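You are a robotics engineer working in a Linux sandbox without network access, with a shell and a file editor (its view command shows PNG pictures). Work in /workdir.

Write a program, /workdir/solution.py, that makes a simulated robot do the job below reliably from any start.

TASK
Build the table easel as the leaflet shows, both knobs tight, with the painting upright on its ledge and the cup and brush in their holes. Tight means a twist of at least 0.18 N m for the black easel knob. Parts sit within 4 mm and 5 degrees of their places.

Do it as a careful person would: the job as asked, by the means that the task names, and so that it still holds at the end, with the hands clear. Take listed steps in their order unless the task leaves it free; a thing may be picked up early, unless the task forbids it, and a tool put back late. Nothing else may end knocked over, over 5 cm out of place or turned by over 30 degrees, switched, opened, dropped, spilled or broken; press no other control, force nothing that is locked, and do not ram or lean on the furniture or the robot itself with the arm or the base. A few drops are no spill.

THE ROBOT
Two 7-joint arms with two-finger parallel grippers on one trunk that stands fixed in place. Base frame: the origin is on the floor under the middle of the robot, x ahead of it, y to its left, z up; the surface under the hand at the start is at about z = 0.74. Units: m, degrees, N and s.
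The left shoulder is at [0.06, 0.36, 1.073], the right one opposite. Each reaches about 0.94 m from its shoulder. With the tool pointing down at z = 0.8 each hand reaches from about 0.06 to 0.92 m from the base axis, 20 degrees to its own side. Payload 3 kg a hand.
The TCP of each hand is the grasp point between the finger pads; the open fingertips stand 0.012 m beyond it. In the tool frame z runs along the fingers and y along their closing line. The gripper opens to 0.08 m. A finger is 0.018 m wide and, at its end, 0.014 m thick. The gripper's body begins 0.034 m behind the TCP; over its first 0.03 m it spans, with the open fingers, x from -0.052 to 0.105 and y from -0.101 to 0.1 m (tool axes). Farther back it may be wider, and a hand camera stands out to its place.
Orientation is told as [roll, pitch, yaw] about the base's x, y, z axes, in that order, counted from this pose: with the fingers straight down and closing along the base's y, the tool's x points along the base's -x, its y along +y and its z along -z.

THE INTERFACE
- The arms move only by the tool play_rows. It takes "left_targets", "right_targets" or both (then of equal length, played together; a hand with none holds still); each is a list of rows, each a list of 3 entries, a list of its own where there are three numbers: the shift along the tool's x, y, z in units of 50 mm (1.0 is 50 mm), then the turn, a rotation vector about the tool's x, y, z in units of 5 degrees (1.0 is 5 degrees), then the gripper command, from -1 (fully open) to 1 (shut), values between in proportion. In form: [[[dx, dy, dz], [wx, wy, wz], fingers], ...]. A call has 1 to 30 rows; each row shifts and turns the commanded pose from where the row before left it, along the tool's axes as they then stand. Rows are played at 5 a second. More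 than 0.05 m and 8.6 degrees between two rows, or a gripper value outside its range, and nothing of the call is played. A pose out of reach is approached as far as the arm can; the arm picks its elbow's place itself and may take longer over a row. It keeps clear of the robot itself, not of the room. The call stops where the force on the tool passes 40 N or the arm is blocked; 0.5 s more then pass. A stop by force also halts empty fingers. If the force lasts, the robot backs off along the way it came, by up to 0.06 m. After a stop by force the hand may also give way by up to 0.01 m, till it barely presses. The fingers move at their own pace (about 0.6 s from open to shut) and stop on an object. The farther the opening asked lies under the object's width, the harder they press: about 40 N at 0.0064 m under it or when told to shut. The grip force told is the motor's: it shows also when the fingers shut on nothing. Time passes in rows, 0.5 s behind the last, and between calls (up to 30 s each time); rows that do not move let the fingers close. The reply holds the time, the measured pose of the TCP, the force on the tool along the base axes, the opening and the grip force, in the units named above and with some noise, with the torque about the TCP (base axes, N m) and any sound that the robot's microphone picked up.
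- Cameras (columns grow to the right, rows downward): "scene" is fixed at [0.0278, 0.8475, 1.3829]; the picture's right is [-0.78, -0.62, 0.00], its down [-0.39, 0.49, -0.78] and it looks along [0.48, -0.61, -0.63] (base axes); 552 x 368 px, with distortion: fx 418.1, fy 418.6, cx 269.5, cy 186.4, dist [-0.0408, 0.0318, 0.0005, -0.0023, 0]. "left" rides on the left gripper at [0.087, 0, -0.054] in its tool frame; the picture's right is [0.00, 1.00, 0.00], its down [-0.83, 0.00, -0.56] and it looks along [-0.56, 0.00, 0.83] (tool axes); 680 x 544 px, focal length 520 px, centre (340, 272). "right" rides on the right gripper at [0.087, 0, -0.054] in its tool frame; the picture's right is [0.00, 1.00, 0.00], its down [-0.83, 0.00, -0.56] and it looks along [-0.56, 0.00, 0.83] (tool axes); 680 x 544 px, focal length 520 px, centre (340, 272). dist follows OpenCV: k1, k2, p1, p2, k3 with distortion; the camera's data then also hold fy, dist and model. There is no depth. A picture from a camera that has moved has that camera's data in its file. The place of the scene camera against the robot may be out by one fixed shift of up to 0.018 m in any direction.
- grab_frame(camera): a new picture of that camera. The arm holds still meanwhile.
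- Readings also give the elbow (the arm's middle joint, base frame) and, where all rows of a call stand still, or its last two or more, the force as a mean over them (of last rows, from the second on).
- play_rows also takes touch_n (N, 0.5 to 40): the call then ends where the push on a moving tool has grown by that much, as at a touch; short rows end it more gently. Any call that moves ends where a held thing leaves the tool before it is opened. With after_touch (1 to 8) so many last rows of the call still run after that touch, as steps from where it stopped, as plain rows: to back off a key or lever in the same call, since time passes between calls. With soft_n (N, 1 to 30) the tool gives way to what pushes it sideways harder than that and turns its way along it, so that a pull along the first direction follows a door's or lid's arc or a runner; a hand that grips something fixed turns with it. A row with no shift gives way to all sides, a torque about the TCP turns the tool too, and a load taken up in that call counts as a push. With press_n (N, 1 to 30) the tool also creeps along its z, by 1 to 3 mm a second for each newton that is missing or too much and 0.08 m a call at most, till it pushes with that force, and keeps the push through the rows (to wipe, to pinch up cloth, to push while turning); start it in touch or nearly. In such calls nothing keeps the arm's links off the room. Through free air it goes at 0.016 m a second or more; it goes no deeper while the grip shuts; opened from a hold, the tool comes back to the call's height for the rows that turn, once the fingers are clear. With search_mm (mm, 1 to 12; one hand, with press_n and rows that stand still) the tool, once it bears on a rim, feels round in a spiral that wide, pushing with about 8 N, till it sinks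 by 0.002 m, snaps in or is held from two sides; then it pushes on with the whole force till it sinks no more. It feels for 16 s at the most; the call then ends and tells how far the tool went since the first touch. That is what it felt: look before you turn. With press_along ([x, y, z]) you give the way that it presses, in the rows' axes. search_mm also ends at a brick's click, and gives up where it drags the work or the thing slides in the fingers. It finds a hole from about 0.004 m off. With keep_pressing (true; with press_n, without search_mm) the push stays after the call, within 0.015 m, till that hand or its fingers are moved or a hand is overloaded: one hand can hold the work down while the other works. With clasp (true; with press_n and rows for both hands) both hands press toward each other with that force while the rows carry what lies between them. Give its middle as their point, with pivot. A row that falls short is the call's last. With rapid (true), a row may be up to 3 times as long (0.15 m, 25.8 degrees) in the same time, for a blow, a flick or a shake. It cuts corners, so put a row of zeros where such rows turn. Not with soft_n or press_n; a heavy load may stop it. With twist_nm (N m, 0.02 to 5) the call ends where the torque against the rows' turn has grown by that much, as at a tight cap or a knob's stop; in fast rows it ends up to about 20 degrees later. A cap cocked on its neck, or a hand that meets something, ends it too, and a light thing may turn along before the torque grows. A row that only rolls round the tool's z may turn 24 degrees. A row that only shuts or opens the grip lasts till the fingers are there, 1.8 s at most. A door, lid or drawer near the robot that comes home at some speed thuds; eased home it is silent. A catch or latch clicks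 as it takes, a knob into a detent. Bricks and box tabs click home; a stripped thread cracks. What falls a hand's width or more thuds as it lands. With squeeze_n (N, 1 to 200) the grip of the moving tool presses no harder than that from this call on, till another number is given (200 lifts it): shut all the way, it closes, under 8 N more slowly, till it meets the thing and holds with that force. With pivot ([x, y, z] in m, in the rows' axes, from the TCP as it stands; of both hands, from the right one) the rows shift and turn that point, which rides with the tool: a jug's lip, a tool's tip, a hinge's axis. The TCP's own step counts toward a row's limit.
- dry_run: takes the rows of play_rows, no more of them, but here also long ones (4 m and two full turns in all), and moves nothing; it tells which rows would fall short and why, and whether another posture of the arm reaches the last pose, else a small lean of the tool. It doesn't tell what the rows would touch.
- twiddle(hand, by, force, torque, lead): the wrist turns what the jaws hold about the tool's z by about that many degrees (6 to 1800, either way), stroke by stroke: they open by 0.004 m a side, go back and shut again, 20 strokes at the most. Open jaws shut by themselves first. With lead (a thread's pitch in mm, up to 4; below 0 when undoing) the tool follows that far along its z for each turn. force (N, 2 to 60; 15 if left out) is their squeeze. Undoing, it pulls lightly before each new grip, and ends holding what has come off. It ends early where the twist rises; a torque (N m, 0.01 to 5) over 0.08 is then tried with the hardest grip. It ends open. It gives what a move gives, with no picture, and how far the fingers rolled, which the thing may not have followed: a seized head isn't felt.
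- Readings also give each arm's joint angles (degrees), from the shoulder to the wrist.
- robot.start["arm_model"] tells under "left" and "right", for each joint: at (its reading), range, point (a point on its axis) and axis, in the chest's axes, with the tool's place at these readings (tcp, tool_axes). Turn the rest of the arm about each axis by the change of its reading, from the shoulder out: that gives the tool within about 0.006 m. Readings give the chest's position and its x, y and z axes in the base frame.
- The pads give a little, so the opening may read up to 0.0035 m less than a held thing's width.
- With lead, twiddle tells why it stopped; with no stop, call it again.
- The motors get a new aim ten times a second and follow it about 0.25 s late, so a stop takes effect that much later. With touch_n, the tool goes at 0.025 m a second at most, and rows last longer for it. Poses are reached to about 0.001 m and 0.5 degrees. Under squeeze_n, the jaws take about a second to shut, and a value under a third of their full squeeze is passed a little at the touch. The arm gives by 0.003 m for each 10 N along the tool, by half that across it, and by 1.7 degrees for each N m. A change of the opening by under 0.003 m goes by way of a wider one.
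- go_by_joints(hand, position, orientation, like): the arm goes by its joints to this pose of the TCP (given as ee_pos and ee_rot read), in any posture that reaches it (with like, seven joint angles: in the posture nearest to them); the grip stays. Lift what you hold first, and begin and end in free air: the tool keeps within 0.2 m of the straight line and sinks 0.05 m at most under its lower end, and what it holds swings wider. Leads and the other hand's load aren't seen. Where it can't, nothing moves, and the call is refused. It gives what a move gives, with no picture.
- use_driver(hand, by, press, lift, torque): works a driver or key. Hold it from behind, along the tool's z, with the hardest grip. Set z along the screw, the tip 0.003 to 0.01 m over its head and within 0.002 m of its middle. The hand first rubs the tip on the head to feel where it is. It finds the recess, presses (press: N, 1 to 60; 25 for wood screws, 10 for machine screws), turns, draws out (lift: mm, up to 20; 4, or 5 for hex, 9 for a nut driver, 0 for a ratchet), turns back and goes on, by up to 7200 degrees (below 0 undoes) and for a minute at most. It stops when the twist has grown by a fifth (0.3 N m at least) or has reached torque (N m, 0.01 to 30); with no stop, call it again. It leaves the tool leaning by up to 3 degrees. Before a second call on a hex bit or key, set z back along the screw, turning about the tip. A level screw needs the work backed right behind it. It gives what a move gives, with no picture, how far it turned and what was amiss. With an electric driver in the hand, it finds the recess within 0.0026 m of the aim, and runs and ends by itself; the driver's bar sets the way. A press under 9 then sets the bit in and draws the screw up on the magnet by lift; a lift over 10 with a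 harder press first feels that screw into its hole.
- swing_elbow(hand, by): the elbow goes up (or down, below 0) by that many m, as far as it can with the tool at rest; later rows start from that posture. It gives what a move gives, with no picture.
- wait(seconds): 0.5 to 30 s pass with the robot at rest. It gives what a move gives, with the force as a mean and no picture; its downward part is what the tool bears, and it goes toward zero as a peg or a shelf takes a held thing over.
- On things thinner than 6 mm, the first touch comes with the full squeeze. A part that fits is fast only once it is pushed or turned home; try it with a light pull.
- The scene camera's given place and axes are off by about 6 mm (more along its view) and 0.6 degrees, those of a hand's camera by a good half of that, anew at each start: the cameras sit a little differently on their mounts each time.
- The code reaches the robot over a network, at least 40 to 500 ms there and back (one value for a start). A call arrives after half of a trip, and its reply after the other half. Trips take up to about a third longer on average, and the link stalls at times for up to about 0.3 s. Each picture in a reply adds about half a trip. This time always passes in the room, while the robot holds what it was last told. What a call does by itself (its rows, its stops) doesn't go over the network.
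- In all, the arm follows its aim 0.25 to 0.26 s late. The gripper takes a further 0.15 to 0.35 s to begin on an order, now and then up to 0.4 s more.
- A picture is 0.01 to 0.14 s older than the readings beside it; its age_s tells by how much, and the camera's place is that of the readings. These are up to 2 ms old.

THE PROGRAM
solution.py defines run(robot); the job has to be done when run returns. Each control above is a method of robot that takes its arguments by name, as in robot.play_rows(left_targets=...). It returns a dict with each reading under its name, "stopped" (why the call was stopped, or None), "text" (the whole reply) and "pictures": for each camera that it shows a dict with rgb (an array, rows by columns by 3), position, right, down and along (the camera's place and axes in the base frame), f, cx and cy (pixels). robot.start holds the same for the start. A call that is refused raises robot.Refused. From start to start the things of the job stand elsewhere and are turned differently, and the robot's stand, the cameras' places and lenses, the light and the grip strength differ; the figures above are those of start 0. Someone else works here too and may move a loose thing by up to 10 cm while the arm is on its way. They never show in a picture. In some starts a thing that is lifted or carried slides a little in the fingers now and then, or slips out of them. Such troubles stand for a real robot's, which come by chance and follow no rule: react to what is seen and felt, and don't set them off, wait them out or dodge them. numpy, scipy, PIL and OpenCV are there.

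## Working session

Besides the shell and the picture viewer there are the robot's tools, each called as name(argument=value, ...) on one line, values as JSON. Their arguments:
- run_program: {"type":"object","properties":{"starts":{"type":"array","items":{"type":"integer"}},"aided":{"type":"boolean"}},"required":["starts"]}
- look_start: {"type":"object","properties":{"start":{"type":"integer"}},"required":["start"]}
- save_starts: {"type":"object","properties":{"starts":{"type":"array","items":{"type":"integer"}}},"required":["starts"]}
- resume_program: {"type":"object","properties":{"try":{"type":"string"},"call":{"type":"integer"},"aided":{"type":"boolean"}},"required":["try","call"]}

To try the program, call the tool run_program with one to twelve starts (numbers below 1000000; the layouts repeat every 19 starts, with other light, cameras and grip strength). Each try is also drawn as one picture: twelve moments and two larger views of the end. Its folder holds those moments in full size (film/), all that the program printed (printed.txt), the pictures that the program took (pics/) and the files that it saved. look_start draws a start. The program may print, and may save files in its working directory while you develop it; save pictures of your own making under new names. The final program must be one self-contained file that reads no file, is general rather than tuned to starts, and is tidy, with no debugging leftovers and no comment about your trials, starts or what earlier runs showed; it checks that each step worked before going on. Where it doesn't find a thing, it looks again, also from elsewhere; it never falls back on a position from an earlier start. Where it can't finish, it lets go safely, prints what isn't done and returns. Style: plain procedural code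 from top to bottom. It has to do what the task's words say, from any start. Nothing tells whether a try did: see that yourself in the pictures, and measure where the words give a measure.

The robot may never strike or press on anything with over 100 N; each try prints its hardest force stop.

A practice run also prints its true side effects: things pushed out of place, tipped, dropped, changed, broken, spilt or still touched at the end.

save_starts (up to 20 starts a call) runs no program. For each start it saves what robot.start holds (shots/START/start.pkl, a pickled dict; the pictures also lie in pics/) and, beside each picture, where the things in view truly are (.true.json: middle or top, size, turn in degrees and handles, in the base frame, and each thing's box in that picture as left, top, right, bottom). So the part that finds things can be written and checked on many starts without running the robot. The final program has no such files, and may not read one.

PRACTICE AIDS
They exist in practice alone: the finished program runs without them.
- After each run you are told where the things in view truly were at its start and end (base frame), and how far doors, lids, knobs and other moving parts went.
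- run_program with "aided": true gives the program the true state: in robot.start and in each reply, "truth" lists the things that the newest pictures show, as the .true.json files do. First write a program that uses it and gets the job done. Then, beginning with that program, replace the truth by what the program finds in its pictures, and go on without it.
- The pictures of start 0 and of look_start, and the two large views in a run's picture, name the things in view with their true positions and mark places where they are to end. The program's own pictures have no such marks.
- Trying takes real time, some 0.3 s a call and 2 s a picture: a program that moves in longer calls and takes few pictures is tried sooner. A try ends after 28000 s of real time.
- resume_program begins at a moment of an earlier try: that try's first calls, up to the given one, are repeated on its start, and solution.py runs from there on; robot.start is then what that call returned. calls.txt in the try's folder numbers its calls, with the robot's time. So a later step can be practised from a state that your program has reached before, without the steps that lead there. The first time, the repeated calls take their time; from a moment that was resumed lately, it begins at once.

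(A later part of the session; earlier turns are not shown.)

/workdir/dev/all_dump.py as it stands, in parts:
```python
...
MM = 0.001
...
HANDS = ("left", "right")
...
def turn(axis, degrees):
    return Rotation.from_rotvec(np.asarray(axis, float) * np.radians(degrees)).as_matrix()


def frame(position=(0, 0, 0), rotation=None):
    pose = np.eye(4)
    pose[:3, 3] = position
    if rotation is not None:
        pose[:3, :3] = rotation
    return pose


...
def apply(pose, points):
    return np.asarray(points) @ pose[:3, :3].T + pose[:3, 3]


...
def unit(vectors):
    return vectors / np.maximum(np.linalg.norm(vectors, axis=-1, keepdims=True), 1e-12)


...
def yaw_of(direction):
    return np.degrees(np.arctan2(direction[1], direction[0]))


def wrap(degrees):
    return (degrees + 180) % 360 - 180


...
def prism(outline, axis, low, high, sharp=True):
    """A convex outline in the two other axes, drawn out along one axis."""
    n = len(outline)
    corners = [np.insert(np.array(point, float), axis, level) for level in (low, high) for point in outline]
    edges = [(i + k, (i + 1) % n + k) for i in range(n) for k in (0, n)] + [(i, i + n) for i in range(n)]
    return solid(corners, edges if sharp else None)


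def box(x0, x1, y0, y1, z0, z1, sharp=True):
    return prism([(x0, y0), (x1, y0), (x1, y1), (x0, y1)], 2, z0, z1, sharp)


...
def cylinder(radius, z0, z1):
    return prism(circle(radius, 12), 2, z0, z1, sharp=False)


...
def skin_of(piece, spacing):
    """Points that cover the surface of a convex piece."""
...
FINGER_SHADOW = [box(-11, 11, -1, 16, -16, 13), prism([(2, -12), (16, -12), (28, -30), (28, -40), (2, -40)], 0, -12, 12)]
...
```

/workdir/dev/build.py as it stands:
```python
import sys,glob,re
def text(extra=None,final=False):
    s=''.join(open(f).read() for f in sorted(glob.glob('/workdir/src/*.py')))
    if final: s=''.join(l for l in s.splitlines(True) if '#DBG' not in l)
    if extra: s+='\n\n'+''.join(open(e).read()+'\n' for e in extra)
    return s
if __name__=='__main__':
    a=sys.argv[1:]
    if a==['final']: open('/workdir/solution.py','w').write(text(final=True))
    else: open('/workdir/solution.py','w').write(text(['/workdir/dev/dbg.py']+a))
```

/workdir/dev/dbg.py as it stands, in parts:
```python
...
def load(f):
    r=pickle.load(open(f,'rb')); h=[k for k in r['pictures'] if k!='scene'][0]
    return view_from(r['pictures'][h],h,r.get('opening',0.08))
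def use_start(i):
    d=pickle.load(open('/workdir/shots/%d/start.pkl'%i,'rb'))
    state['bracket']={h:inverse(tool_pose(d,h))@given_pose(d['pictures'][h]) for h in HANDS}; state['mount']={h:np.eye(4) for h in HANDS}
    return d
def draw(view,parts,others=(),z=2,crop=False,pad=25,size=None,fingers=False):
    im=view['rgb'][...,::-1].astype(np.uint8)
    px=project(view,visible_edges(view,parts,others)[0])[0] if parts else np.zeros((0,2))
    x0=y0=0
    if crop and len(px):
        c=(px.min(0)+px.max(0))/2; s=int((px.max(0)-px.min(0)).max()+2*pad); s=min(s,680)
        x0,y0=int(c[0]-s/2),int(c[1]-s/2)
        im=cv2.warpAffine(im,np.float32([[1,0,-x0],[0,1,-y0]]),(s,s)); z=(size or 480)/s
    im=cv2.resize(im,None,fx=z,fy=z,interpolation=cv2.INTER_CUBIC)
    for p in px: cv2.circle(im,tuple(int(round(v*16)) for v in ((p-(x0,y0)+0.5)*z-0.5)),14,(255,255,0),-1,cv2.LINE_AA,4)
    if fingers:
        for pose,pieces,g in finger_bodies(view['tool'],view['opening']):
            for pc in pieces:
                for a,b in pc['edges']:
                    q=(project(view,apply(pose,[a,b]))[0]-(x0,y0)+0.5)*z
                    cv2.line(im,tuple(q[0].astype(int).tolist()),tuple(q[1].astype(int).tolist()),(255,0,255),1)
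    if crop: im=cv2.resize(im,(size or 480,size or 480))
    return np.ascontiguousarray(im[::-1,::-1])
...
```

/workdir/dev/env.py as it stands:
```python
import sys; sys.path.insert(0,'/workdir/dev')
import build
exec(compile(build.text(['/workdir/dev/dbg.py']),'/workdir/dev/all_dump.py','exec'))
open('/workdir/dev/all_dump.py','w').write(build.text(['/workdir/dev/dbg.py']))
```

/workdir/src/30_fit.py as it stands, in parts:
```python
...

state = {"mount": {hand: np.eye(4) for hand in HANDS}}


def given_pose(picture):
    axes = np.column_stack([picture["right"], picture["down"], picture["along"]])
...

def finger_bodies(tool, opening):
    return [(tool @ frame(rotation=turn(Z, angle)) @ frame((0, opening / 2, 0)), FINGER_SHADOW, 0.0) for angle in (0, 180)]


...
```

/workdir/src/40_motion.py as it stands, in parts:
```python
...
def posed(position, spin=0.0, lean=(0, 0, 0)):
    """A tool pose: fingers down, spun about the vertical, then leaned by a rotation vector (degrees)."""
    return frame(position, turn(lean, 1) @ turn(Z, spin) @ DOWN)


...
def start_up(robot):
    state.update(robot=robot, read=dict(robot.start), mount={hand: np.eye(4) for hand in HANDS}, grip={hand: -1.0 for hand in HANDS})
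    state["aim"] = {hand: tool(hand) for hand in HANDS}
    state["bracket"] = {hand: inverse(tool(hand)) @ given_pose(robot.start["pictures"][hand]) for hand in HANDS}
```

View /workdir/dev/a.png

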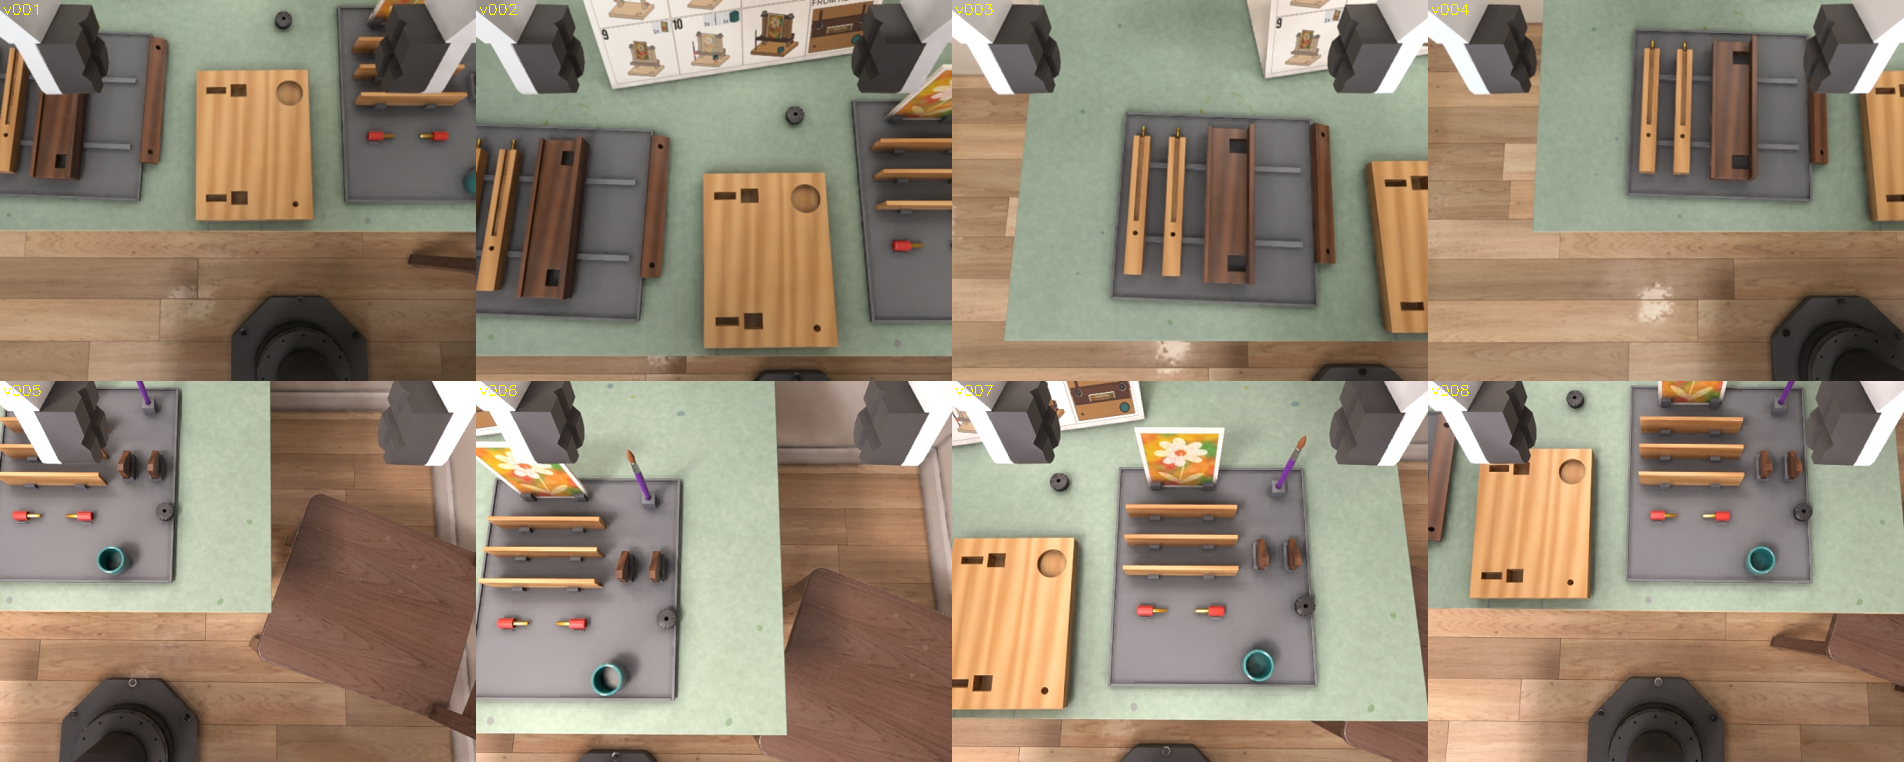

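View /workdir/dev/b.png

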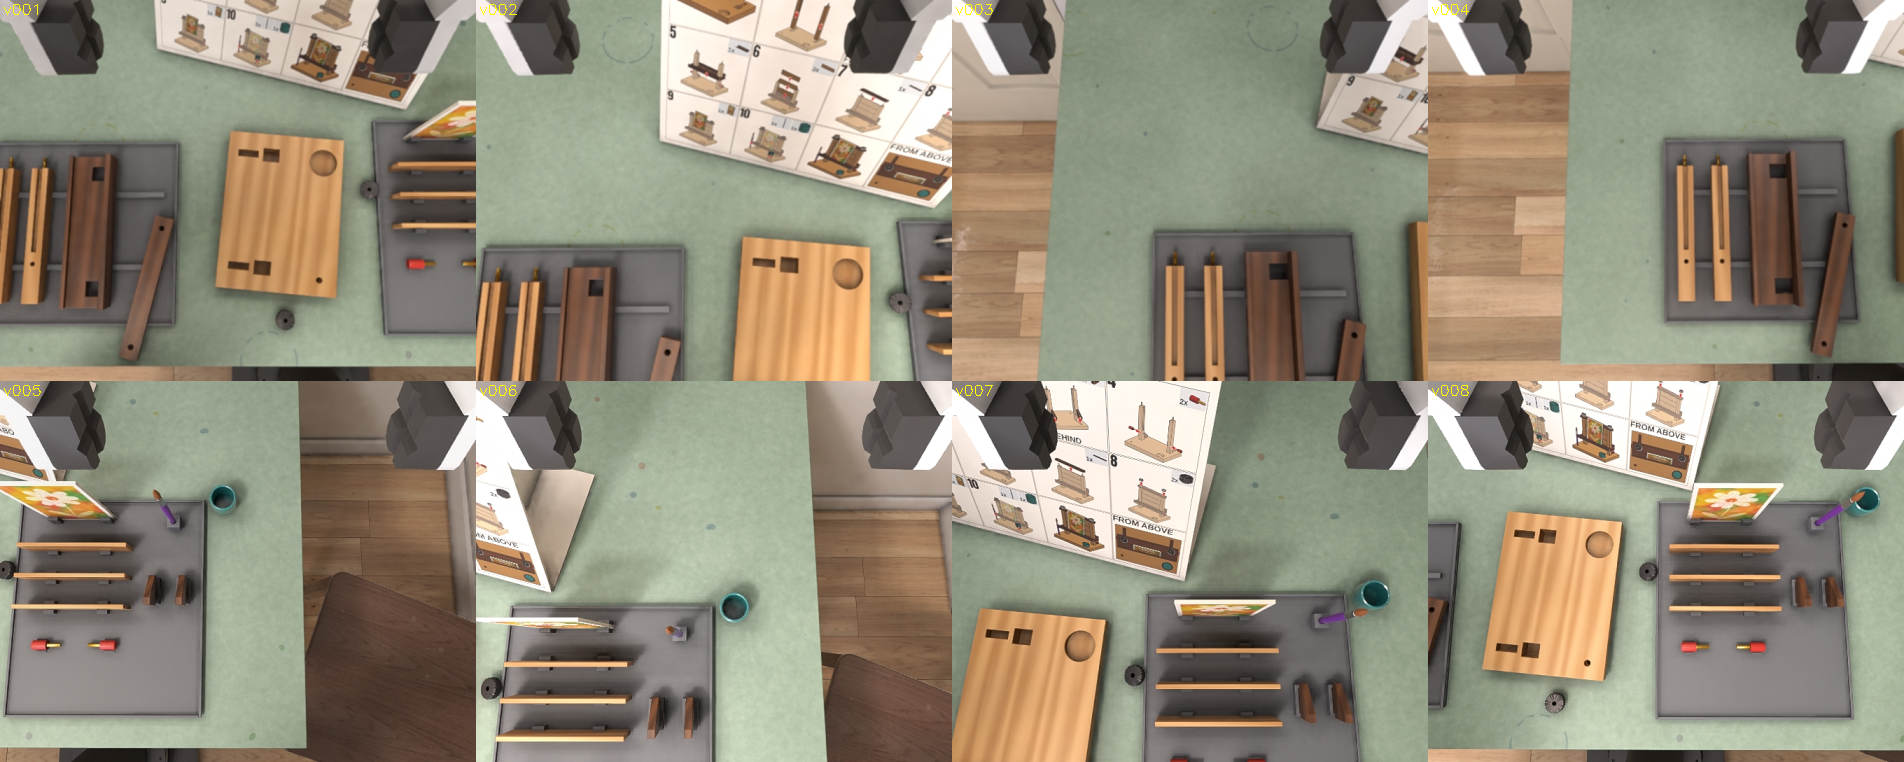

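```bash
cd /workdir; python3 -c "
import pickle,numpy as np,json
d=pickle.load(open('shots/0/start.pkl','rb'))
print(d.keys()); m=d['arm_model']; print(m.keys())
for h in ('left','right'):
    print(h,type(m[h]), m[h].keys() if isinstance(m[h],dict) else '')
    print(json.dumps(m[h]))
for i in range(19):
    d=pickle.load(open('shots/%d/start.pkl'%i,'rb')); print(i,d['chest position'],d['chest axes'][0],d['left_ee_pos'],d['right_ee_pos'],d['left_ee_rot'])
"; cat dev/tab.py; grep -E 'base|flower' dev/truth.txt | cut -c1-50 | paste - - | awk '{print NR-1, $0}' | tr -s ' '
```

```text
dict_keys(['stopped', 'text', 'clock', 'left_ee_pos', 'left_ee_rot', 'left_wrist_force', 'left_wrist_torque', 'left_grip_width', 'left_gripper_force', 'left_joint angles', 'left_elbow', 'right_ee_pos', 'right_ee_rot', 'right_wrist_force', 'right_wrist_torque', 'right_grip_width', 'right_gripper_force', 'right_joint angles', 'right_elbow', 'chest position', 'chest axes', 'pictures', 'arm_model'])
dict_keys(['left', 'right'])
left <class 'dict'> dict_keys(['at', 'range', 'point', 'axis', 'slides', 'tcp', 'tool_axes'])
{"at": [5.33, -24.03, 7.05, 146.5, 3.4, 57.4, 9.96], "range": [[-164.0, 164.0], [-99.0, 99.0], [-164.0, 164.0], [6.0, 174.0], [-164.0, 164.0], [-33.0, 179.0], [-209.0, 119.0]], "point": [[0.06, 0.36, 0.0], [0.06, 0.36, 0.0], [-0.0681, 0.372, 0.2886], [0.0054, 0.3549, 0.322], [0.3669, 0.2866, 0.1845], [0.3669, 0.2866, 0.1845], [0.4536, 0.2714, 0.0775]], "axis": [[0.0, 0.0, -1.0], [0.093, 0.9957, 0.0], [0.4054, -0.0379, -0.9133], [0.2038, 0.9777, 0.05], [-0.8299, 0.1455, 0.5386], [0.1727, 0.985, 0.0], [-0.0001, 0.0, 1.0]], "slides": [false, false, false, false, false, false, false], "tcp": [0.4536, 0.2714, -0.0225], "tool_axes": [[-1.0, -0.0004, -0.0001], [-0.0004, 1.0, 0.0], [0.0001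, 0.0, -1.0]]}
right <class 'dict'> dict_keys(['at', 'range', 'point', 'axis', 'slides', 'tcp', 'tool_axes'])
{"at": [8.4, -3.47, 4.93, 121.79, 0.34, 61.68, 13.15], "range": [[-164.0, 164.0], [-99.0, 99.0], [-164.0, 164.0], [6.0, 174.0], [-164.0, 164.0], [-33.0, 179.0], [-209.0, 119.0]], "point": [[0.06, -0.36, 0.0], [0.06, -0.36, 0.0], [0.0411, -0.3628, 0.3154], [0.1212, -0.3438, 0.3204], [0.4883, -0.2574, 0.2108], [0.4883, -0.2574, 0.2108], [0.574, -0.2374, 0.1038]], "axis": [[0.0, 0.0, 1.0], [-0.1461, 0.9893, 0.0], [-0.06, -0.0089, 0.9982], [-0.2305, 0.9731, -0.0052], [0.8571, 0.2005, -0.4745], [-0.2278, 0.9737, 0.0], [-0.0001, 0.0, -1.0]], "slides": [false, false, false, false, false, false, false], "tcp": [0.574, -0.2374, 0.0038], "tool_axes": [[-1.0, -0.0003, 0.0001], [-0.0003, 1.0, 0.0], [-0.0001, 0.0, -1.0]]}
0 [0.0, -0.0, 1.073] [1.0, 0.0004, 0.0] [0.4534, 0.2715, 1.0505] [0.5741, -0.2373, 1.0766] [0.0, 0.0, 0.0]
1 [0.0, -0.0, 1.073] [1.0, 0.0004, 0.0] [0.5039, 0.2268, 1.0615] [0.5954, -0.347, 0.9989] [0.0, 0.0, 0.0]
2 [0.0001, -0.0, 1.0729] [1.0, 0.0004, 0.0] [0.4982, 0.2061, 1.0619] [0.603, -0.3181, 1.0604] [0.0, 0.0, 0.0]
3 [0.0, 0.0001, 1.0731] [1.0, 0.0004, 0.0] [0.6003, 0.345, 0.9896] [0.6316, -0.1279, 1.0106] [0.0, 0.0, 0.0]
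4 [-0.0001, -0.0, 1.0731] [1.0, 0.0, 0.0] [0.6346, 0.1461, 1.0438] [0.5208, -0.332, 1.0677] [0.0, 0.0, 0.0]
5 [0.0001, -0.0, 1.0731] [1.0, 0.0004, 0.0] [0.5206, 0.1887, 1.0788] [0.4467, -0.2948, 0.9891] [0.0, 0.0, 0.0]
6 [-0.0, 0.0001, 1.073] [1.0, 0.0, 0.0] [0.5615, 0.1634, 1.0854] [0.4924, -0.2986, 1.0877] [0.0, 0.0, 0.0]
7 [0.0, -0.0001, 1.0728] [1.0, 0.0004, 0.0] [0.6429, 0.1489, 1.0468] [0.5398, -0.2863, 1.0747] [0.0, 0.0, 0.0]
8 [0.0001, 0.0001, 1.0729] [1.0, 0.0004, 0.0] [0.5247, 0.2013, 1.0698] [0.5829, -0.1966, 0.9928] [0.0, 0.1, 0.0]
9 [0.0001, 0.0001, 1.073] [1.0, 0.0004, 0.0] [0.5943, 0.1563, 1.0198] [0.6131, -0.3116, 0.989] [0.0, 0.0, 0.0]
10 [-0.0001, -0.0, 1.0732] [1.0, 0.0004, 0.0] [0.6553, 0.0218, 1.0178] [0.4344, -0.3869, 1.0611] [0.0, 0.0, 0.0]
11 [0.0001, -0.0002, 1.073] [1.0, 0.0, 0.0] [0.5958, 0.1457, 1.0126] [0.4711, -0.2639, 1.0601] [0.0, 0.0, 0.0]
12 [-0.0, -0.0001, 1.0731] [1.0, 0.0, 0.0] [0.5626, 0.2489, 1.0814] [0.5144, -0.2122, 1.0247] [0.0, 0.0, 0.0]
13 [-0.0003, -0.0001, 1.0729] [1.0, 0.0004, 0.0] [0.612, 0.2776, 1.0546] [0.5469, -0.1503, 1.0274] [0.0, 0.0, 0.0]
14 [-0.0, 0.0001, 1.073] [1.0, 0.0, 0.0] [0.5332, 0.2579, 1.0456] [0.5923, -0.2278, 1.0151] [0.0, 0.0, 0.0]
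15 [0.0, -0.0, 1.073] [1.0, 0.0004, 0.0] [0.5787, 0.2094, 1.0527] [0.5929, -0.3405, 1.0628] [0.0, 0.0, 0.0]
16 [0.0, 0.0, 1.073] [1.0, 0.0004, 0.0] [0.6196, 0.1844, 1.0082] [0.52, -0.2526, 0.9973] [0.0, 0.0, 0.0]
17 [0.0001, 0.0001, 1.0729] [1.0, 0.0004, 0.0] [0.5767, 0.1688, 0.9863] [0.547, -0.2163, 1.039] [0.0, 0.0, 0.0]
18 [-0.0001, 0.0002, 1.0729] [1.0, 0.0004, 0.0] [0.4974, 0.2527, 1.0666] [0.5225, -0.1664, 1.0168] [0.0, 0.0, 0.0]
import json
for nm in ['easel base','easel ledge','easel top rail','easel upright','flower painting','teal dipper','black easel knob']:
    print(nm)
    for i in range(19):
        th={}
        for c in ['scene','left','right']:
            for t in json.load(open(f'shots/{i}/pics/000_{c}.true.json'))['things']:
                th[(t['name'],tuple(t['centre']))]=t
        print(i,' | '.join('%s y%d t%d'%(t['centre'],t['yaw'],t['tilt']) for k,t in sorted(th.items()) if k[0]==nm))
names=set()
for i in range(19):
    for t in json.load(open(f'shots/{i}/pics/000_scene.true.json'))['things']: names.add((t['name'],tuple(t['size'])))
print(names)
0 easel base [0.592, 0.234, 0.753] [0.236, 0.176	 flower painting [0.67, -0.015, 0.821] [0.105, 
1 easel base [0.559, 0.178, 0.753] [0.236, 0.176	 flower painting [0.77, -0.065, 0.821] [0.105, 
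2 easel base [0.452, 0.136, 0.753] [0.236, 0.176	 flower painting [0.57, -0.115, 0.821] [0.105, 
3 easel base [0.548, 0.237, 0.753] [0.236, 0.176	 flower painting [0.623, -0.013, 0.821] [0.105,
4 easel base [0.58, 0.14, 0.753] [0.236, 0.176, 	 flower painting [0.72, -0.115, 0.821] [0.105, 
5 easel base [0.533, 0.145, 0.753] [0.236, 0.176	 flower painting [0.67, -0.115, 0.821] [0.105, 
6 easel base [0.495, 0.131, 0.753] [0.236, 0.176	 flower painting [0.62, -0.115, 0.821] [0.105, 
7 easel base [0.656, 0.13, 0.753] [0.236, 0.176,	 flower painting [0.72, -0.115, 0.821] [0.105, 
8 easel base [0.489, 0.207, 0.753] [0.236, 0.176	 flower painting [0.67, -0.015, 0.821] [0.105, 
9 easel base [0.592, 0.148, 0.753] [0.236, 0.176	 flower painting [0.67, -0.115, 0.821] [0.105, 
10 easel base [0.389, 0.031, 0.753] [0.236, 0.176	 flower painting [0.62, -0.215, 0.821] [0.105, 
11 easel base [0.49, 0.095, 0.753] [0.236, 0.176,	 flower painting [0.628, -0.173, 0.821] [0.105,
12 easel base [0.539, 0.189, 0.753] [0.236, 0.176	 flower painting [0.62, -0.065, 0.821] [0.105, 
13 easel base [0.639, 0.198, 0.753] [0.236, 0.176	 flower painting [0.72, -0.065, 0.821] [0.105, 
14 easel base [0.63, 0.162, 0.753] [0.236, 0.176,	 flower painting [0.72, -0.115, 0.821] [0.105, 
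15 easel base [0.642, 0.14, 0.753] [0.236, 0.176,	 flower painting [0.72, -0.115, 0.821] [0.105, 
16 easel base [0.535, 0.18, 0.753] [0.236, 0.176,	 flower painting [0.62, -0.058, 0.821] [0.105, 
17 easel base [0.531, 0.146, 0.753] [0.236, 0.176	 flower painting [0.67, -0.115, 0.821] [0.105, 
18 easel base [0.63, 0.248, 0.753] [0.236, 0.176,	 flower painting [0.72, -0.015, 0.821] [0.105, 
```

```bash
cd /workdir; ls shots/0 shots/0/pics runs/008_start1 runs/008_start1/film; head -c 1500 shots/0/pics/*scene*.true.json; head -20 runs/008_start1/calls.txt | cut -c1-200
```

```text
runs/008_start1:
calls.txt
film
film.png
pics
printed.txt
solution.py
v001.pkl
v002.pkl
v003.pkl
v004.pkl
v005.pkl
v006.pkl
v007.pkl
v008.pkl

runs/008_start1/film:
00_0s.png
01_0s.png
02_6s.png
03_6s.png
04_6s.png
05_12s.png
06_12s.png
07_18s.png
08_18s.png
09_18s.png
10_20s.png
11_20s.png

shots/0:
pics
start.pkl

shots/0/pics:
000_left.json
000_left.png
000_left.true.json
000_right.json
000_right.png
000_right.true.json
000_scene.json
000_scene.png
000_scene.true.json
{"time_s": 0.0, "things": [{"name": "easel base", "centre": [0.592, 0.234, 0.753], "size": [0.236, 0.176, 0.026], "yaw": -89.0, "tilt": 0, "foot_top_z": [0.74, 0.766], "box": [190, 136, 304, 213]}, {"name": "easel upright", "centre": [0.518, 0.648, 0.762], "size": [0.02, 0.024, 0.217], "yaw": -1.0, "tilt": 90, "foot_top_z": [0.752, 0.772], "box": [97, 255, 172, 329]}, {"name": "easel brace", "centre": [0.555, -0.13, 0.77], "size": [0.01, 0.045, 0.047], "yaw": -90.0, "tilt": 0, "foot_top_z": [0.747, 0.794], "box": [331, 108, 347, 120]}, {"name": "red ledge peg", "centre": [0.474, 0.026, 0.753], "size": [0.014, 0.014, 0.042], "yaw": 0.0, "tilt": 90, "foot_top_z": [0.745, 0.761], "box": [327, 148, 338, 157]}, {"name": "easel upright",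 "centre": [0.515, 0.596, 0.762], "size": [0.02, 0.024, 0.217], "yaw": -1.0, "tilt": 90, "foot_top_z": [0.752, 0.772], "box": [120, 240, 195, 310]}, {"name": "easel brace", "centre": [0.555, -0.175, 0.77], "size": [0.01, 0.045, 0.047], "yaw": -90.0, "tilt": 0, "foot_top_z": [0.747, 0.794], "box": [338, 102, 354, 114]}, {"name": "red ledge peg", "centre": [0.474, -0.056, 0.753], "size": [0.014, 0.014, 0.042], "yaw": -180.0, "tilt": 90, "foot_top_z": [0.745, 0.761], "box": [344, 134, 354, 143]}, {"name": "easel ledge", "centre": [0.607, 0.501, 0.768], "size": [0.224, 0.067, 0.034], "yaw": -178.0, "tilt": 1, "foot_top_z": [0.748, 0.788], "box": [114, 187, 210, 258]}, {"name": "easel slat", "centre": [0.53, -0.015, 0.765], "size": [0.16, 0.006, 0.039], 1 1.2 s play_rows
2 2.7 s play_rows
3 4.4 s play_rows
4 6.1 s play_rows
5 6.3 s grab_frame
6 7.9 s play_rows
7 8.0 s grab_frame
8 10.4 s play_rows
9 10.6 s grab_frame
10 12.2 s play_rows
11 12.4 s grab_frame
12 14.2 s play_rows
13 14.3 s grab_frame
14 15.9 s play_rows
15 16.1 s grab_frame
16 18.1 s play_rows
17 18.3 s grab_frame
18 19.9 s play_rows
19 20.0 s grab_frame
```

```bash
cd /workdir; tail -32 runs/007_start0/solution.py | cut -c1-220; cat dev/t_cal.py dev/dims.py; sed -n 1,40p dev/t_dim.py | cut -c1-200
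```

```text
    p,R=pose(h)
    return upd(S.robot.play_rows(**{h+'_targets':[[list(map(float,R.T@np.array(d)/0.05)),[0,0,0],-1] for d in ds]},**kw))
def run(robot):
    init(robot)
    h='left'; rng=np.random.default_rng(0)
    np.set_printoptions(precision=1,suppress=True,floatmode='fixed',linewidth=200)
    for mode in ['g1','g.6','dither','slow']:
        print(mode)
        for k in range(5):
            T=np.array([0.55,0.2,0.92])+rng.uniform(-1,1,3)*[0.08,0.1,0.03]
            move(h,T+[0,0,0.03],rpy(0,0,0)); move(h,T)
            out=[]
            for i in range(5):
                e=T-pose(h)[0]; out.append(-e*1000)
                if mode=='g1': rel(h,[e])
                elif mode=='g.6': rel(h,[0.6*e])
                elif mode=='slow': rel(h,[e/3]*3+[e*0]*3)
                else:
                    pts=[e+np.array([0,0,a]) for a in (0.002,-0.0015,0.001,-0.0005,0)]
                    rel(h,np.diff([e*0]+pts,axis=0))
            out.append((pose(h)[0]-T)*1000)
            rel(h,[[0,0,-0.001]]*4); out.append((pose(h)[0]-T)*1000)
            print(*out,S.last['left_ee_rot'])
    k=0
    for h,park,views in [('left',[0.4,0.6,1.15],[(0,34,0,.27),(0,10,0,.27),(0,15,-90,.27),(0,15,80,.27),(0,20,-170,.27),(0,10,-45,.2),(0,0,0,.40)]),('right',[0.4,-0.5,1.15],[(0,0,45,.33),(0,-10,90,.3),(0,-10,10,.33),(0,0
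        for r,p,y,d in views:
            R=rpy(r,p,y)
            if y==-170: move(h,[0.55,0.2,1.0],rpy(0,0,-40))
            if y==-170 or y==80: move(h,[0.55,0.2,1.0],rpy(0,0,-90 if y<0 else 0))
            if y==-45: move(h,[0.55,0.2,1.0],rpy(0,0,-90))
            move(h,campose([0.592,0.234,0.766],d,R),R); upd(robot.wait(seconds=0.5)); snap(h,'cal_%s_%d'%(h,k)); k+=1
        move(h,park,rpy(0,0,0))
import time; t=time.time()
from env import *
import glob
for i in (3,2,1,0): use_start(i); print([p6(state["bracket"][h]) for h in HANDS])
vs=[load(f) for f in sorted(glob.glob('/workdir/runs/007_start0/cal_*.pkl'))]+[load('/workdir/runs/005_start0/base_%s.pkl'%k) for k in ['top','l','r','obl']]
B=frame([0.592,0.234,0.74],turn(Z,-89))
for it in range(3):
    t=time.time()
    mv,q,u=fit([('base',B)],vs,frame(B[:3,3]),spread_of(3,[.05,.05,1]),calibrate=True,search=False); B=mv@B
    print(p6(B),q,u*1000,time.time()-t); print([p6(state['mount'][h]) for h in HANDS])
for v in vs:
    mv,q,u=fit([('base',B)],[v],frame(B[:3,3]),spread_of([3,3,3],[.01,.01,1]),search=False)
    print(v['hand'],p6(mv@B)-p6(B),round(q,2))
pickle.dump((state['mount'],B),open('/workdir/dev/cal0.pkl','wb'))
sheet([draw(v,[('base',B)],z=1.3,fingers=True) for v in (vs[2],vs[7],vs[-3],vs[-1])],2,'/workdir/dev/a.png')
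def dims(kind,items,scale=2.0):
    # items: list of (pose,[views]); solves a shift for every distinct coordinate level
    rows=[];keys={}
    for k,(T,vs) in enumerate(items):
      for v in vs:
        P,Tn=visible_edges(v,[(kind,T)],[])
        if not len(P): continue
        c,g,w=edge_profiles(v,P,Tn,10); pl,s=edge_peaks(c)
        L=apply(inverse(T),P)*1000; tl=Tn@T[:3,:3]; gl=g@T[:3,:3]/1000
        for i in range(len(P)):
            if abs(tl[i]).max()<0.99999: continue
            e={}
            for a in range(3):
                if abs(tl[i,a])<0.5:
                    e[keys.setdefault(('xyz'[a],round(L[i,a],1)+0.0),len(keys))]=gl[i,a]
            rows.append((e,pl[i],s[i]))
    A=np.zeros((len(rows),len(keys)))
    for i,r in enumerate(rows):
        for j,x in r[0].items(): A[i,j]=x
    pl=np.array([r[1] for r in rows]); s=np.array([r[2] for r in rows]); d=np.zeros(len(keys))
    for sc in [scale*2,scale*1.5,scale,1.2,1,0.8,0.8]:
        m=s*np.exp(-0.5*((pl-(A@d)[:,None])/sc)**2); ch=np.arange(len(pl)),m.argmax(1)
        N=A.T@(A*m[ch][:,None])+np.eye(len(d))*0.5; d=np.linalg.solve(N,A.T@(m[ch]*pl[ch]))
    sd=np.sqrt(np.diag(np.linalg.inv(N)))
    print(kind,'; '.join('%s%g>%.2f(%.2f)'%(k[0],k[1],k[1]+d[j],sd[j]) for k,j in sorted(keys.items()) if sd[j]<0.4))
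from env import *
exec(open('dims.py').read())
use_start(0)
state['mount'],B=pickle.load(open('/workdir/dev/cal0.pkl','rb'))
L=lambda *n:[load('/workdir/runs/005_start0/%s.pkl'%k) for k in n]
def go(kind,T,vs,sp=spread_of([2,2,.4],[.3,.3,2])):
    mv,q,u=fit([(kind,T)],vs,frame(apply(T,SHAPES[kind]['middle'])),sp); T=mv@T
    print(kind,p6(T),round(q,2)); return T
def at(kind,c,R): return frame(np.array(c)-R@SHAPES[kind]['middle'],R)
ims=[]
vs=L('up_top','up_a','up_b','up_side','ledge_top')
Ru=turn(Z,-3)@np.column_stack([Z,-Y,X])
U=[go('upright',at('upright',c,Ru),vs) for c in ([.515,.596,.762],[.518,.648,.762])]
dims('upright',[(u,vs) for u in U]); ims+=[draw(v,[('upright',u) for u in U],z=.95) for v in vs[1:3]]
vs=L('ledge_top','ledge_end','ledge_end2','up_side','up_top')+[load('/workdir/runs/007_start0/cal_right_8.pkl')]
Le=go('ledge',at('ledge',[.607,.501,.768],turn(Z,-178)),vs,spread_of([2,2,1],[1,1,2])); dims('ledge',[(Le,vs)]); ims+=[draw(v,[('ledge',Le)],z=.95) for v in vs[1:3]]
vs=vs+[load('/workdir/runs/007_start0/cal_right_7.pkl')]+L('base_l')
Ra=go('rail',at('rail',[.503,.428,.758],turn(Z,-3)),vs); dims('rail',[(Ra,vs)]); ims+=[draw(v,[('rail',Ra)],z=.95) for v in vs[0:1]]
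vs=L('tray_top','peg_top','peg_obl','brace_top','brace_side','paint','cup')
S=[go('slat',at('slat',[x,-.015,.765],turn(Z,-90)),vs) for x in (.53,.575,.62)]; dims('slat',[(s,vs) for s in S])
Bs=[go('brace',at('brace',[.555,y,.770],turn(Z,-90)),vs) for y in (-.13,-.175)]; dims('brace',[(s,vs) for s in Bs])
Pg=[go('peg',at('peg',[.474,y,.753],align(Z,d*Y)),vs) for y,d in ((.026,-1),(-.056,1))]
Pa=go('painting',at('painting',[.67,-.015,.821],turn(Z,-90)),vs);dims('painting',[(Pa,vs)])
Br=go('brush',at('brush',[.66,-.16,.823],turn(Z,-90)),vs)
Cu=go('cup',at('cup',[.466,-.174,.763],turn(Z,-90)),vs)
Kn=go('knob',at('knob',[.344,-.06,.747],turn(Z,-90)),L('knob'))
ims+=[draw(vs[4],[('slat',s) for s in S]+[('brace',b) for b in Bs]+[('cup',Cu)],z=.95)]
sheet(ims,3,'a.png')
sheet([draw(vs[1],[('peg',Pg[0])],crop=True),draw(vs[4],[('brace',Bs[1])],crop=True),draw(vs[5],[('brush',Br)],crop=True),draw(vs[6],[('cup',Cu)],crop=True),draw(L('knob')[0],[('knob',Kn)],crop=True),
```

```bash
cd /workdir; cat > src/15_hand.py <<'E'


# ---------------------------------------------------------------- the robot's own shape (tool frame) and reach

DOWN = np.diag([-1.0, 1.0, -1.0])
FINGER = [box(-9, 9, 0, 14, -14, 12), prism([(1, -14), (14, -14), (26, -30), (26, -36), (1, -36)], 0, -10.5, 10.5)]
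PALM = [prism([(-20, -34), (20, -34), (31, -75), (31, -105), (-31, -105), (-31, -75)], 1, -102, 102),
        box(-52, -20, -16, 16, -90, -45),
        prism([(28, -98), (80, -60), (99, -50), (112, -72), (95, -90), (28, -114)], 1, -17, 17),
        cylinder(46, -215, -105)]
FINGER_SKIN = np.vstack([skin_of(piece, 5 * MM) for piece in FINGER])
PALM_SKIN = np.vstack([skin_of(piece, 9 * MM) for piece in PALM])
LINK_RADIUS = 0.062
EASY_POSTURE = np.array([0, -10, 0, 110, 0, 70, -45.0])

state = {}


def finger_poses(width):
    return [frame(rotation=turn(Z, angle)) @ frame((0, width / 2, 0)) for angle in (0, 180)]


def arm_chain(hand, angles):
    """For rows of joint angles: a point on each joint's axis, the axes, and the tool's poses."""
    model = state["arm"][hand]
    rotation, shift = np.tile(np.eye(3), (len(angles), 1, 1)), np.zeros((len(angles), 3))
    points, axes = [], []
    for joint in range(7):
        points.append(rotation @ model["point"][joint] + shift)
        axes.append(rotation @ model["axis"][joint])
        step = Rotation.from_rotvec(axes[-1] * np.radians(angles[:, joint] - model["at"][joint])[:, None]).as_matrix()
        rotation, shift = step @ rotation, np.einsum("nij,nj->ni", step, shift - points[-1]) + points[-1]
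    poses = np.tile(np.eye(4), (len(angles), 1, 1))
    poses[:, :3, :3], poses[:, :3, 3] = rotation, shift
    return np.stack(points, 1), np.stack(axes, 1), poses @ model["tool"]


def wrist_roll(hand, poses):
    """The tool's spin about the vertical, counted within the wrist's range, and the last joint's angle for it."""
    quaternion = Rotation.from_matrix(poses[..., :3, :3] @ DOWN).as_quat()
    spin = np.degrees(2 * np.arctan2(quaternion[..., 2], quaternion[..., 3]))
    bearing = yaw_of((poses[..., :3, 3] - state["arm"][hand]["point"][0]).T)
    side = 1 if hand == "left" else -1
    roll = wrap(side * (spin - bearing) - EASY_POSTURE[6]) + EASY_POSTURE[6]
    return bearing + side * roll, roll


def postures(hand, poses):
    """The joints' points for tool poses, and how many degrees the joints have to spare (below zero: out of reach)."""
    low, high = state["arm"][hand]["range"].T
    angles = np.tile(EASY_POSTURE, (len(poses), 1))
    angles[:, 6] = wrist_roll(hand, poses)[1]
    for round_number in range(24):
        points, axes, tools = arm_chain(hand, angles)
        twist = Rotation.from_matrix(poses[:, :3, :3] @ tools[:, :3, :3].transpose(0, 2, 1)).as_rotvec()
        miss = np.hstack([poses[:, :3, 3] - tools[:, :3, 3], 0.3 * twist])
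        rates = np.concatenate([np.cross(axes, tools[:, None, :3, 3] - points), 0.3 * axes], axis=2)
        pull = np.radians(EASY_POSTURE - angles) * (1, 1, 1, 1, 1, 1, 0) * (0.3 if round_number < 16 else 0)
        wanted = miss - np.einsum("njk,nj->nk", rates, pull)
        normal = rates.transpose(0, 2, 1) @ rates + 4e-4 * np.eye(6)
        change = pull + (rates @ np.linalg.solve(normal, wanted[..., None]))[..., 0]
        angles = angles + np.degrees(change / np.maximum(1, np.abs(change).max(1, keepdims=True) / 0.35))
    spare = np.minimum(angles - low - (0, 0, 0, 28, 0, 0, 0), high - angles).min(1)
    return points, np.where(np.linalg.norm(miss, axis=1) < MM, spare, -90)


def link_points(points):
    """Points along the forearm and wrist, from the joints' points."""
    elbow, wrist, roll = points[:, 3], points[:, 4], points[:, 6]
    return np.stack([elbow + share * (wrist - elbow) for share in np.linspace(0, 1, 9)] + [(wrist + roll) / 2 + 0.03 * Z], 1)
E
python3 - <<'E'
import re
s=open('/workdir/src/30_fit.py').read()
s=s.replace('''state = {"mount": {hand: np.eye(4) for hand in HANDS}}


''','')
s=s.replace('''def finger_bodies(tool, opening):
    return [(tool @ frame(rotation=turn(Z, angle)) @ frame((0, opening / 2, 0)), FINGER_SHADOW, 0.0) for angle in (0, 180)]
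''','''def finger_bodies(tool, opening):
    return [(tool @ pose, FINGER, 1.5 * MM) for pose in finger_poses(opening)]
''')
open('/workdir/src/30_fit.py','w').write(s)
E
cat >> src/40_motion.py <<'E'
    chest = frame(robot.start["chest position"], np.array(robot.start["chest axes"]).T)
    state["arm"] = {}
    for hand in HANDS:
        model = robot.start["arm_model"][hand]
        axes = Rotation.from_matrix(np.array(model["tool_axes"]).T).as_matrix()
        state["arm"][hand] = {"at": np.array(model["at"]), "range": np.array(model["range"]), "point": apply(chest, model["point"]),
                              "axis": unit(np.array(model["axis"]) @ chest[:3, :3].T), "tool": chest @ frame(model["tcp"], axes)}
E
python3 - <<'E'
s=open('/workdir/dev/dbg.py').read()
a=s.index('def use_start'); b=s.index('def draw')
s=s[:a]+'''def use_start(i):
    import types
    d=pickle.load(open('/workdir/shots/%d/start.pkl'%(i%19),'rb'))
    start_up(types.SimpleNamespace(start=d))
    return d
'''+s[b:]
open('/workdir/dev/dbg.py','w').write(s)
E
cd dev; cat > t_ik.py <<'E'
from env import *
import time
use_start(1)
for hand,ys in (('left',(0.20,0.58)),('right',(-0.36,-0.03))):
    P=np.array([posed((x,y,z),0,Y*lean) for (x,y,z,lean) in [(0.46,ys[0],1.22,26),(0.60,ys[0]+0.05,1.19,22),(0.58,ys[1]-0.05,1.19,22),(0.46,ys[1],1.22,26)]])
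    pts,sp=postures(hand,P); print(pts[:,3],sp)
print(arm_chain('left',np.array([[9.3,-6.6,7.8,101.9,8.7,109.5,18.1],[6,13.9,4.6,80.3,3.1,107.4,11.1],[-9.9,12.7,-6.9,82.1,-4.7,106.3,-17.3]]))[0][:,3])
print(arm_chain('right',np.array([[16.5,21.2,11,70.6,6,108.2,28.6],[20,7.2,14.7,86.2,13,108.2,36.5]]))[0][:,3])
P=np.array([posed((x,0.36,0.8)) for x in np.arange(0.76,0.92,0.01)]); print(postures('left',P)[1])
P=np.array([posed((0.6,0.1,0.8),s,Y*20) for s in np.arange(0,360,0.36)]); t=time.time(); print(postures('left',P)[1][::30],time.time()-t)
print(len(FINGER_SKIN),len(PALM_SKIN)); print(arm_chain('left',np.array([[0,0,0,90,0,90,0.]])))
E
python3 t_ik.py
```

```text
[[0.1  0.34 1.4 ]
 [0.22 0.34 1.36]
 [0.21 0.39 1.36]
 [0.12 0.39 1.39]] [67.79 46.08 48.12 63.69]
[[ 0.08 -0.36  1.4 ]
 [ 0.21 -0.35  1.36]
 [ 0.24 -0.29  1.34]
 [ 0.17 -0.3   1.38]] [67.69 48.31 36.2  52.05]
[[0.1  0.34 1.4 ]
 [0.21 0.34 1.36]
 [0.21 0.4  1.36]]
[[ 0.24 -0.29  1.34]
 [ 0.16 -0.3   1.38]]
[ 51.97  50.3   48.54  45.36  41.63  37.6   33.2   28.29  22.61  15.58   5.13 -90.   -90.   -90.   -90.   -90.   -90.  ]
[ 58.13  58.13  58.13  58.13  53.51  42.71  31.91  21.11  10.31  -0.49 -11.3   -9.9    0.9   11.7   22.5   33.3   44.1   54.9   58.15  58.15  58.15  58.14  58.14  58.14  58.14  58.13  58.13  58.13
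  58.13  58.12  58.12  58.12  58.12  58.13] 0.24454975128173828
204 1631
(array([[[0.06, 0.36, 1.07],
        [0.06, 0.36, 1.07],
        [0.06, 0.36, 1.39],
        [0.14, 0.36, 1.39],
        [0.53, 0.36, 1.47],
        [0.53, 0.36, 1.47],
        [0.61, 0.36, 1.36]]]), array([[[ 0.,  0., -1.],
        [-0.,  1.,  0.],
        [-0., -0., -1.],
        [-0.,  1.,  0.],
        [-1., -0.,  0.],
        [-0.,  1., -0.],
        [-0.,  0.,  1.]]]), array([[[-1.  , -0.  ,  0.  ,  0.61],
        [-0.  ,  1.  , -0.  ,  0.36],
        [-0.  , -0.  , -1.  ,  1.26],
        [ 0.  ,  0.  ,  0.  ,  1.  ]]]))
```

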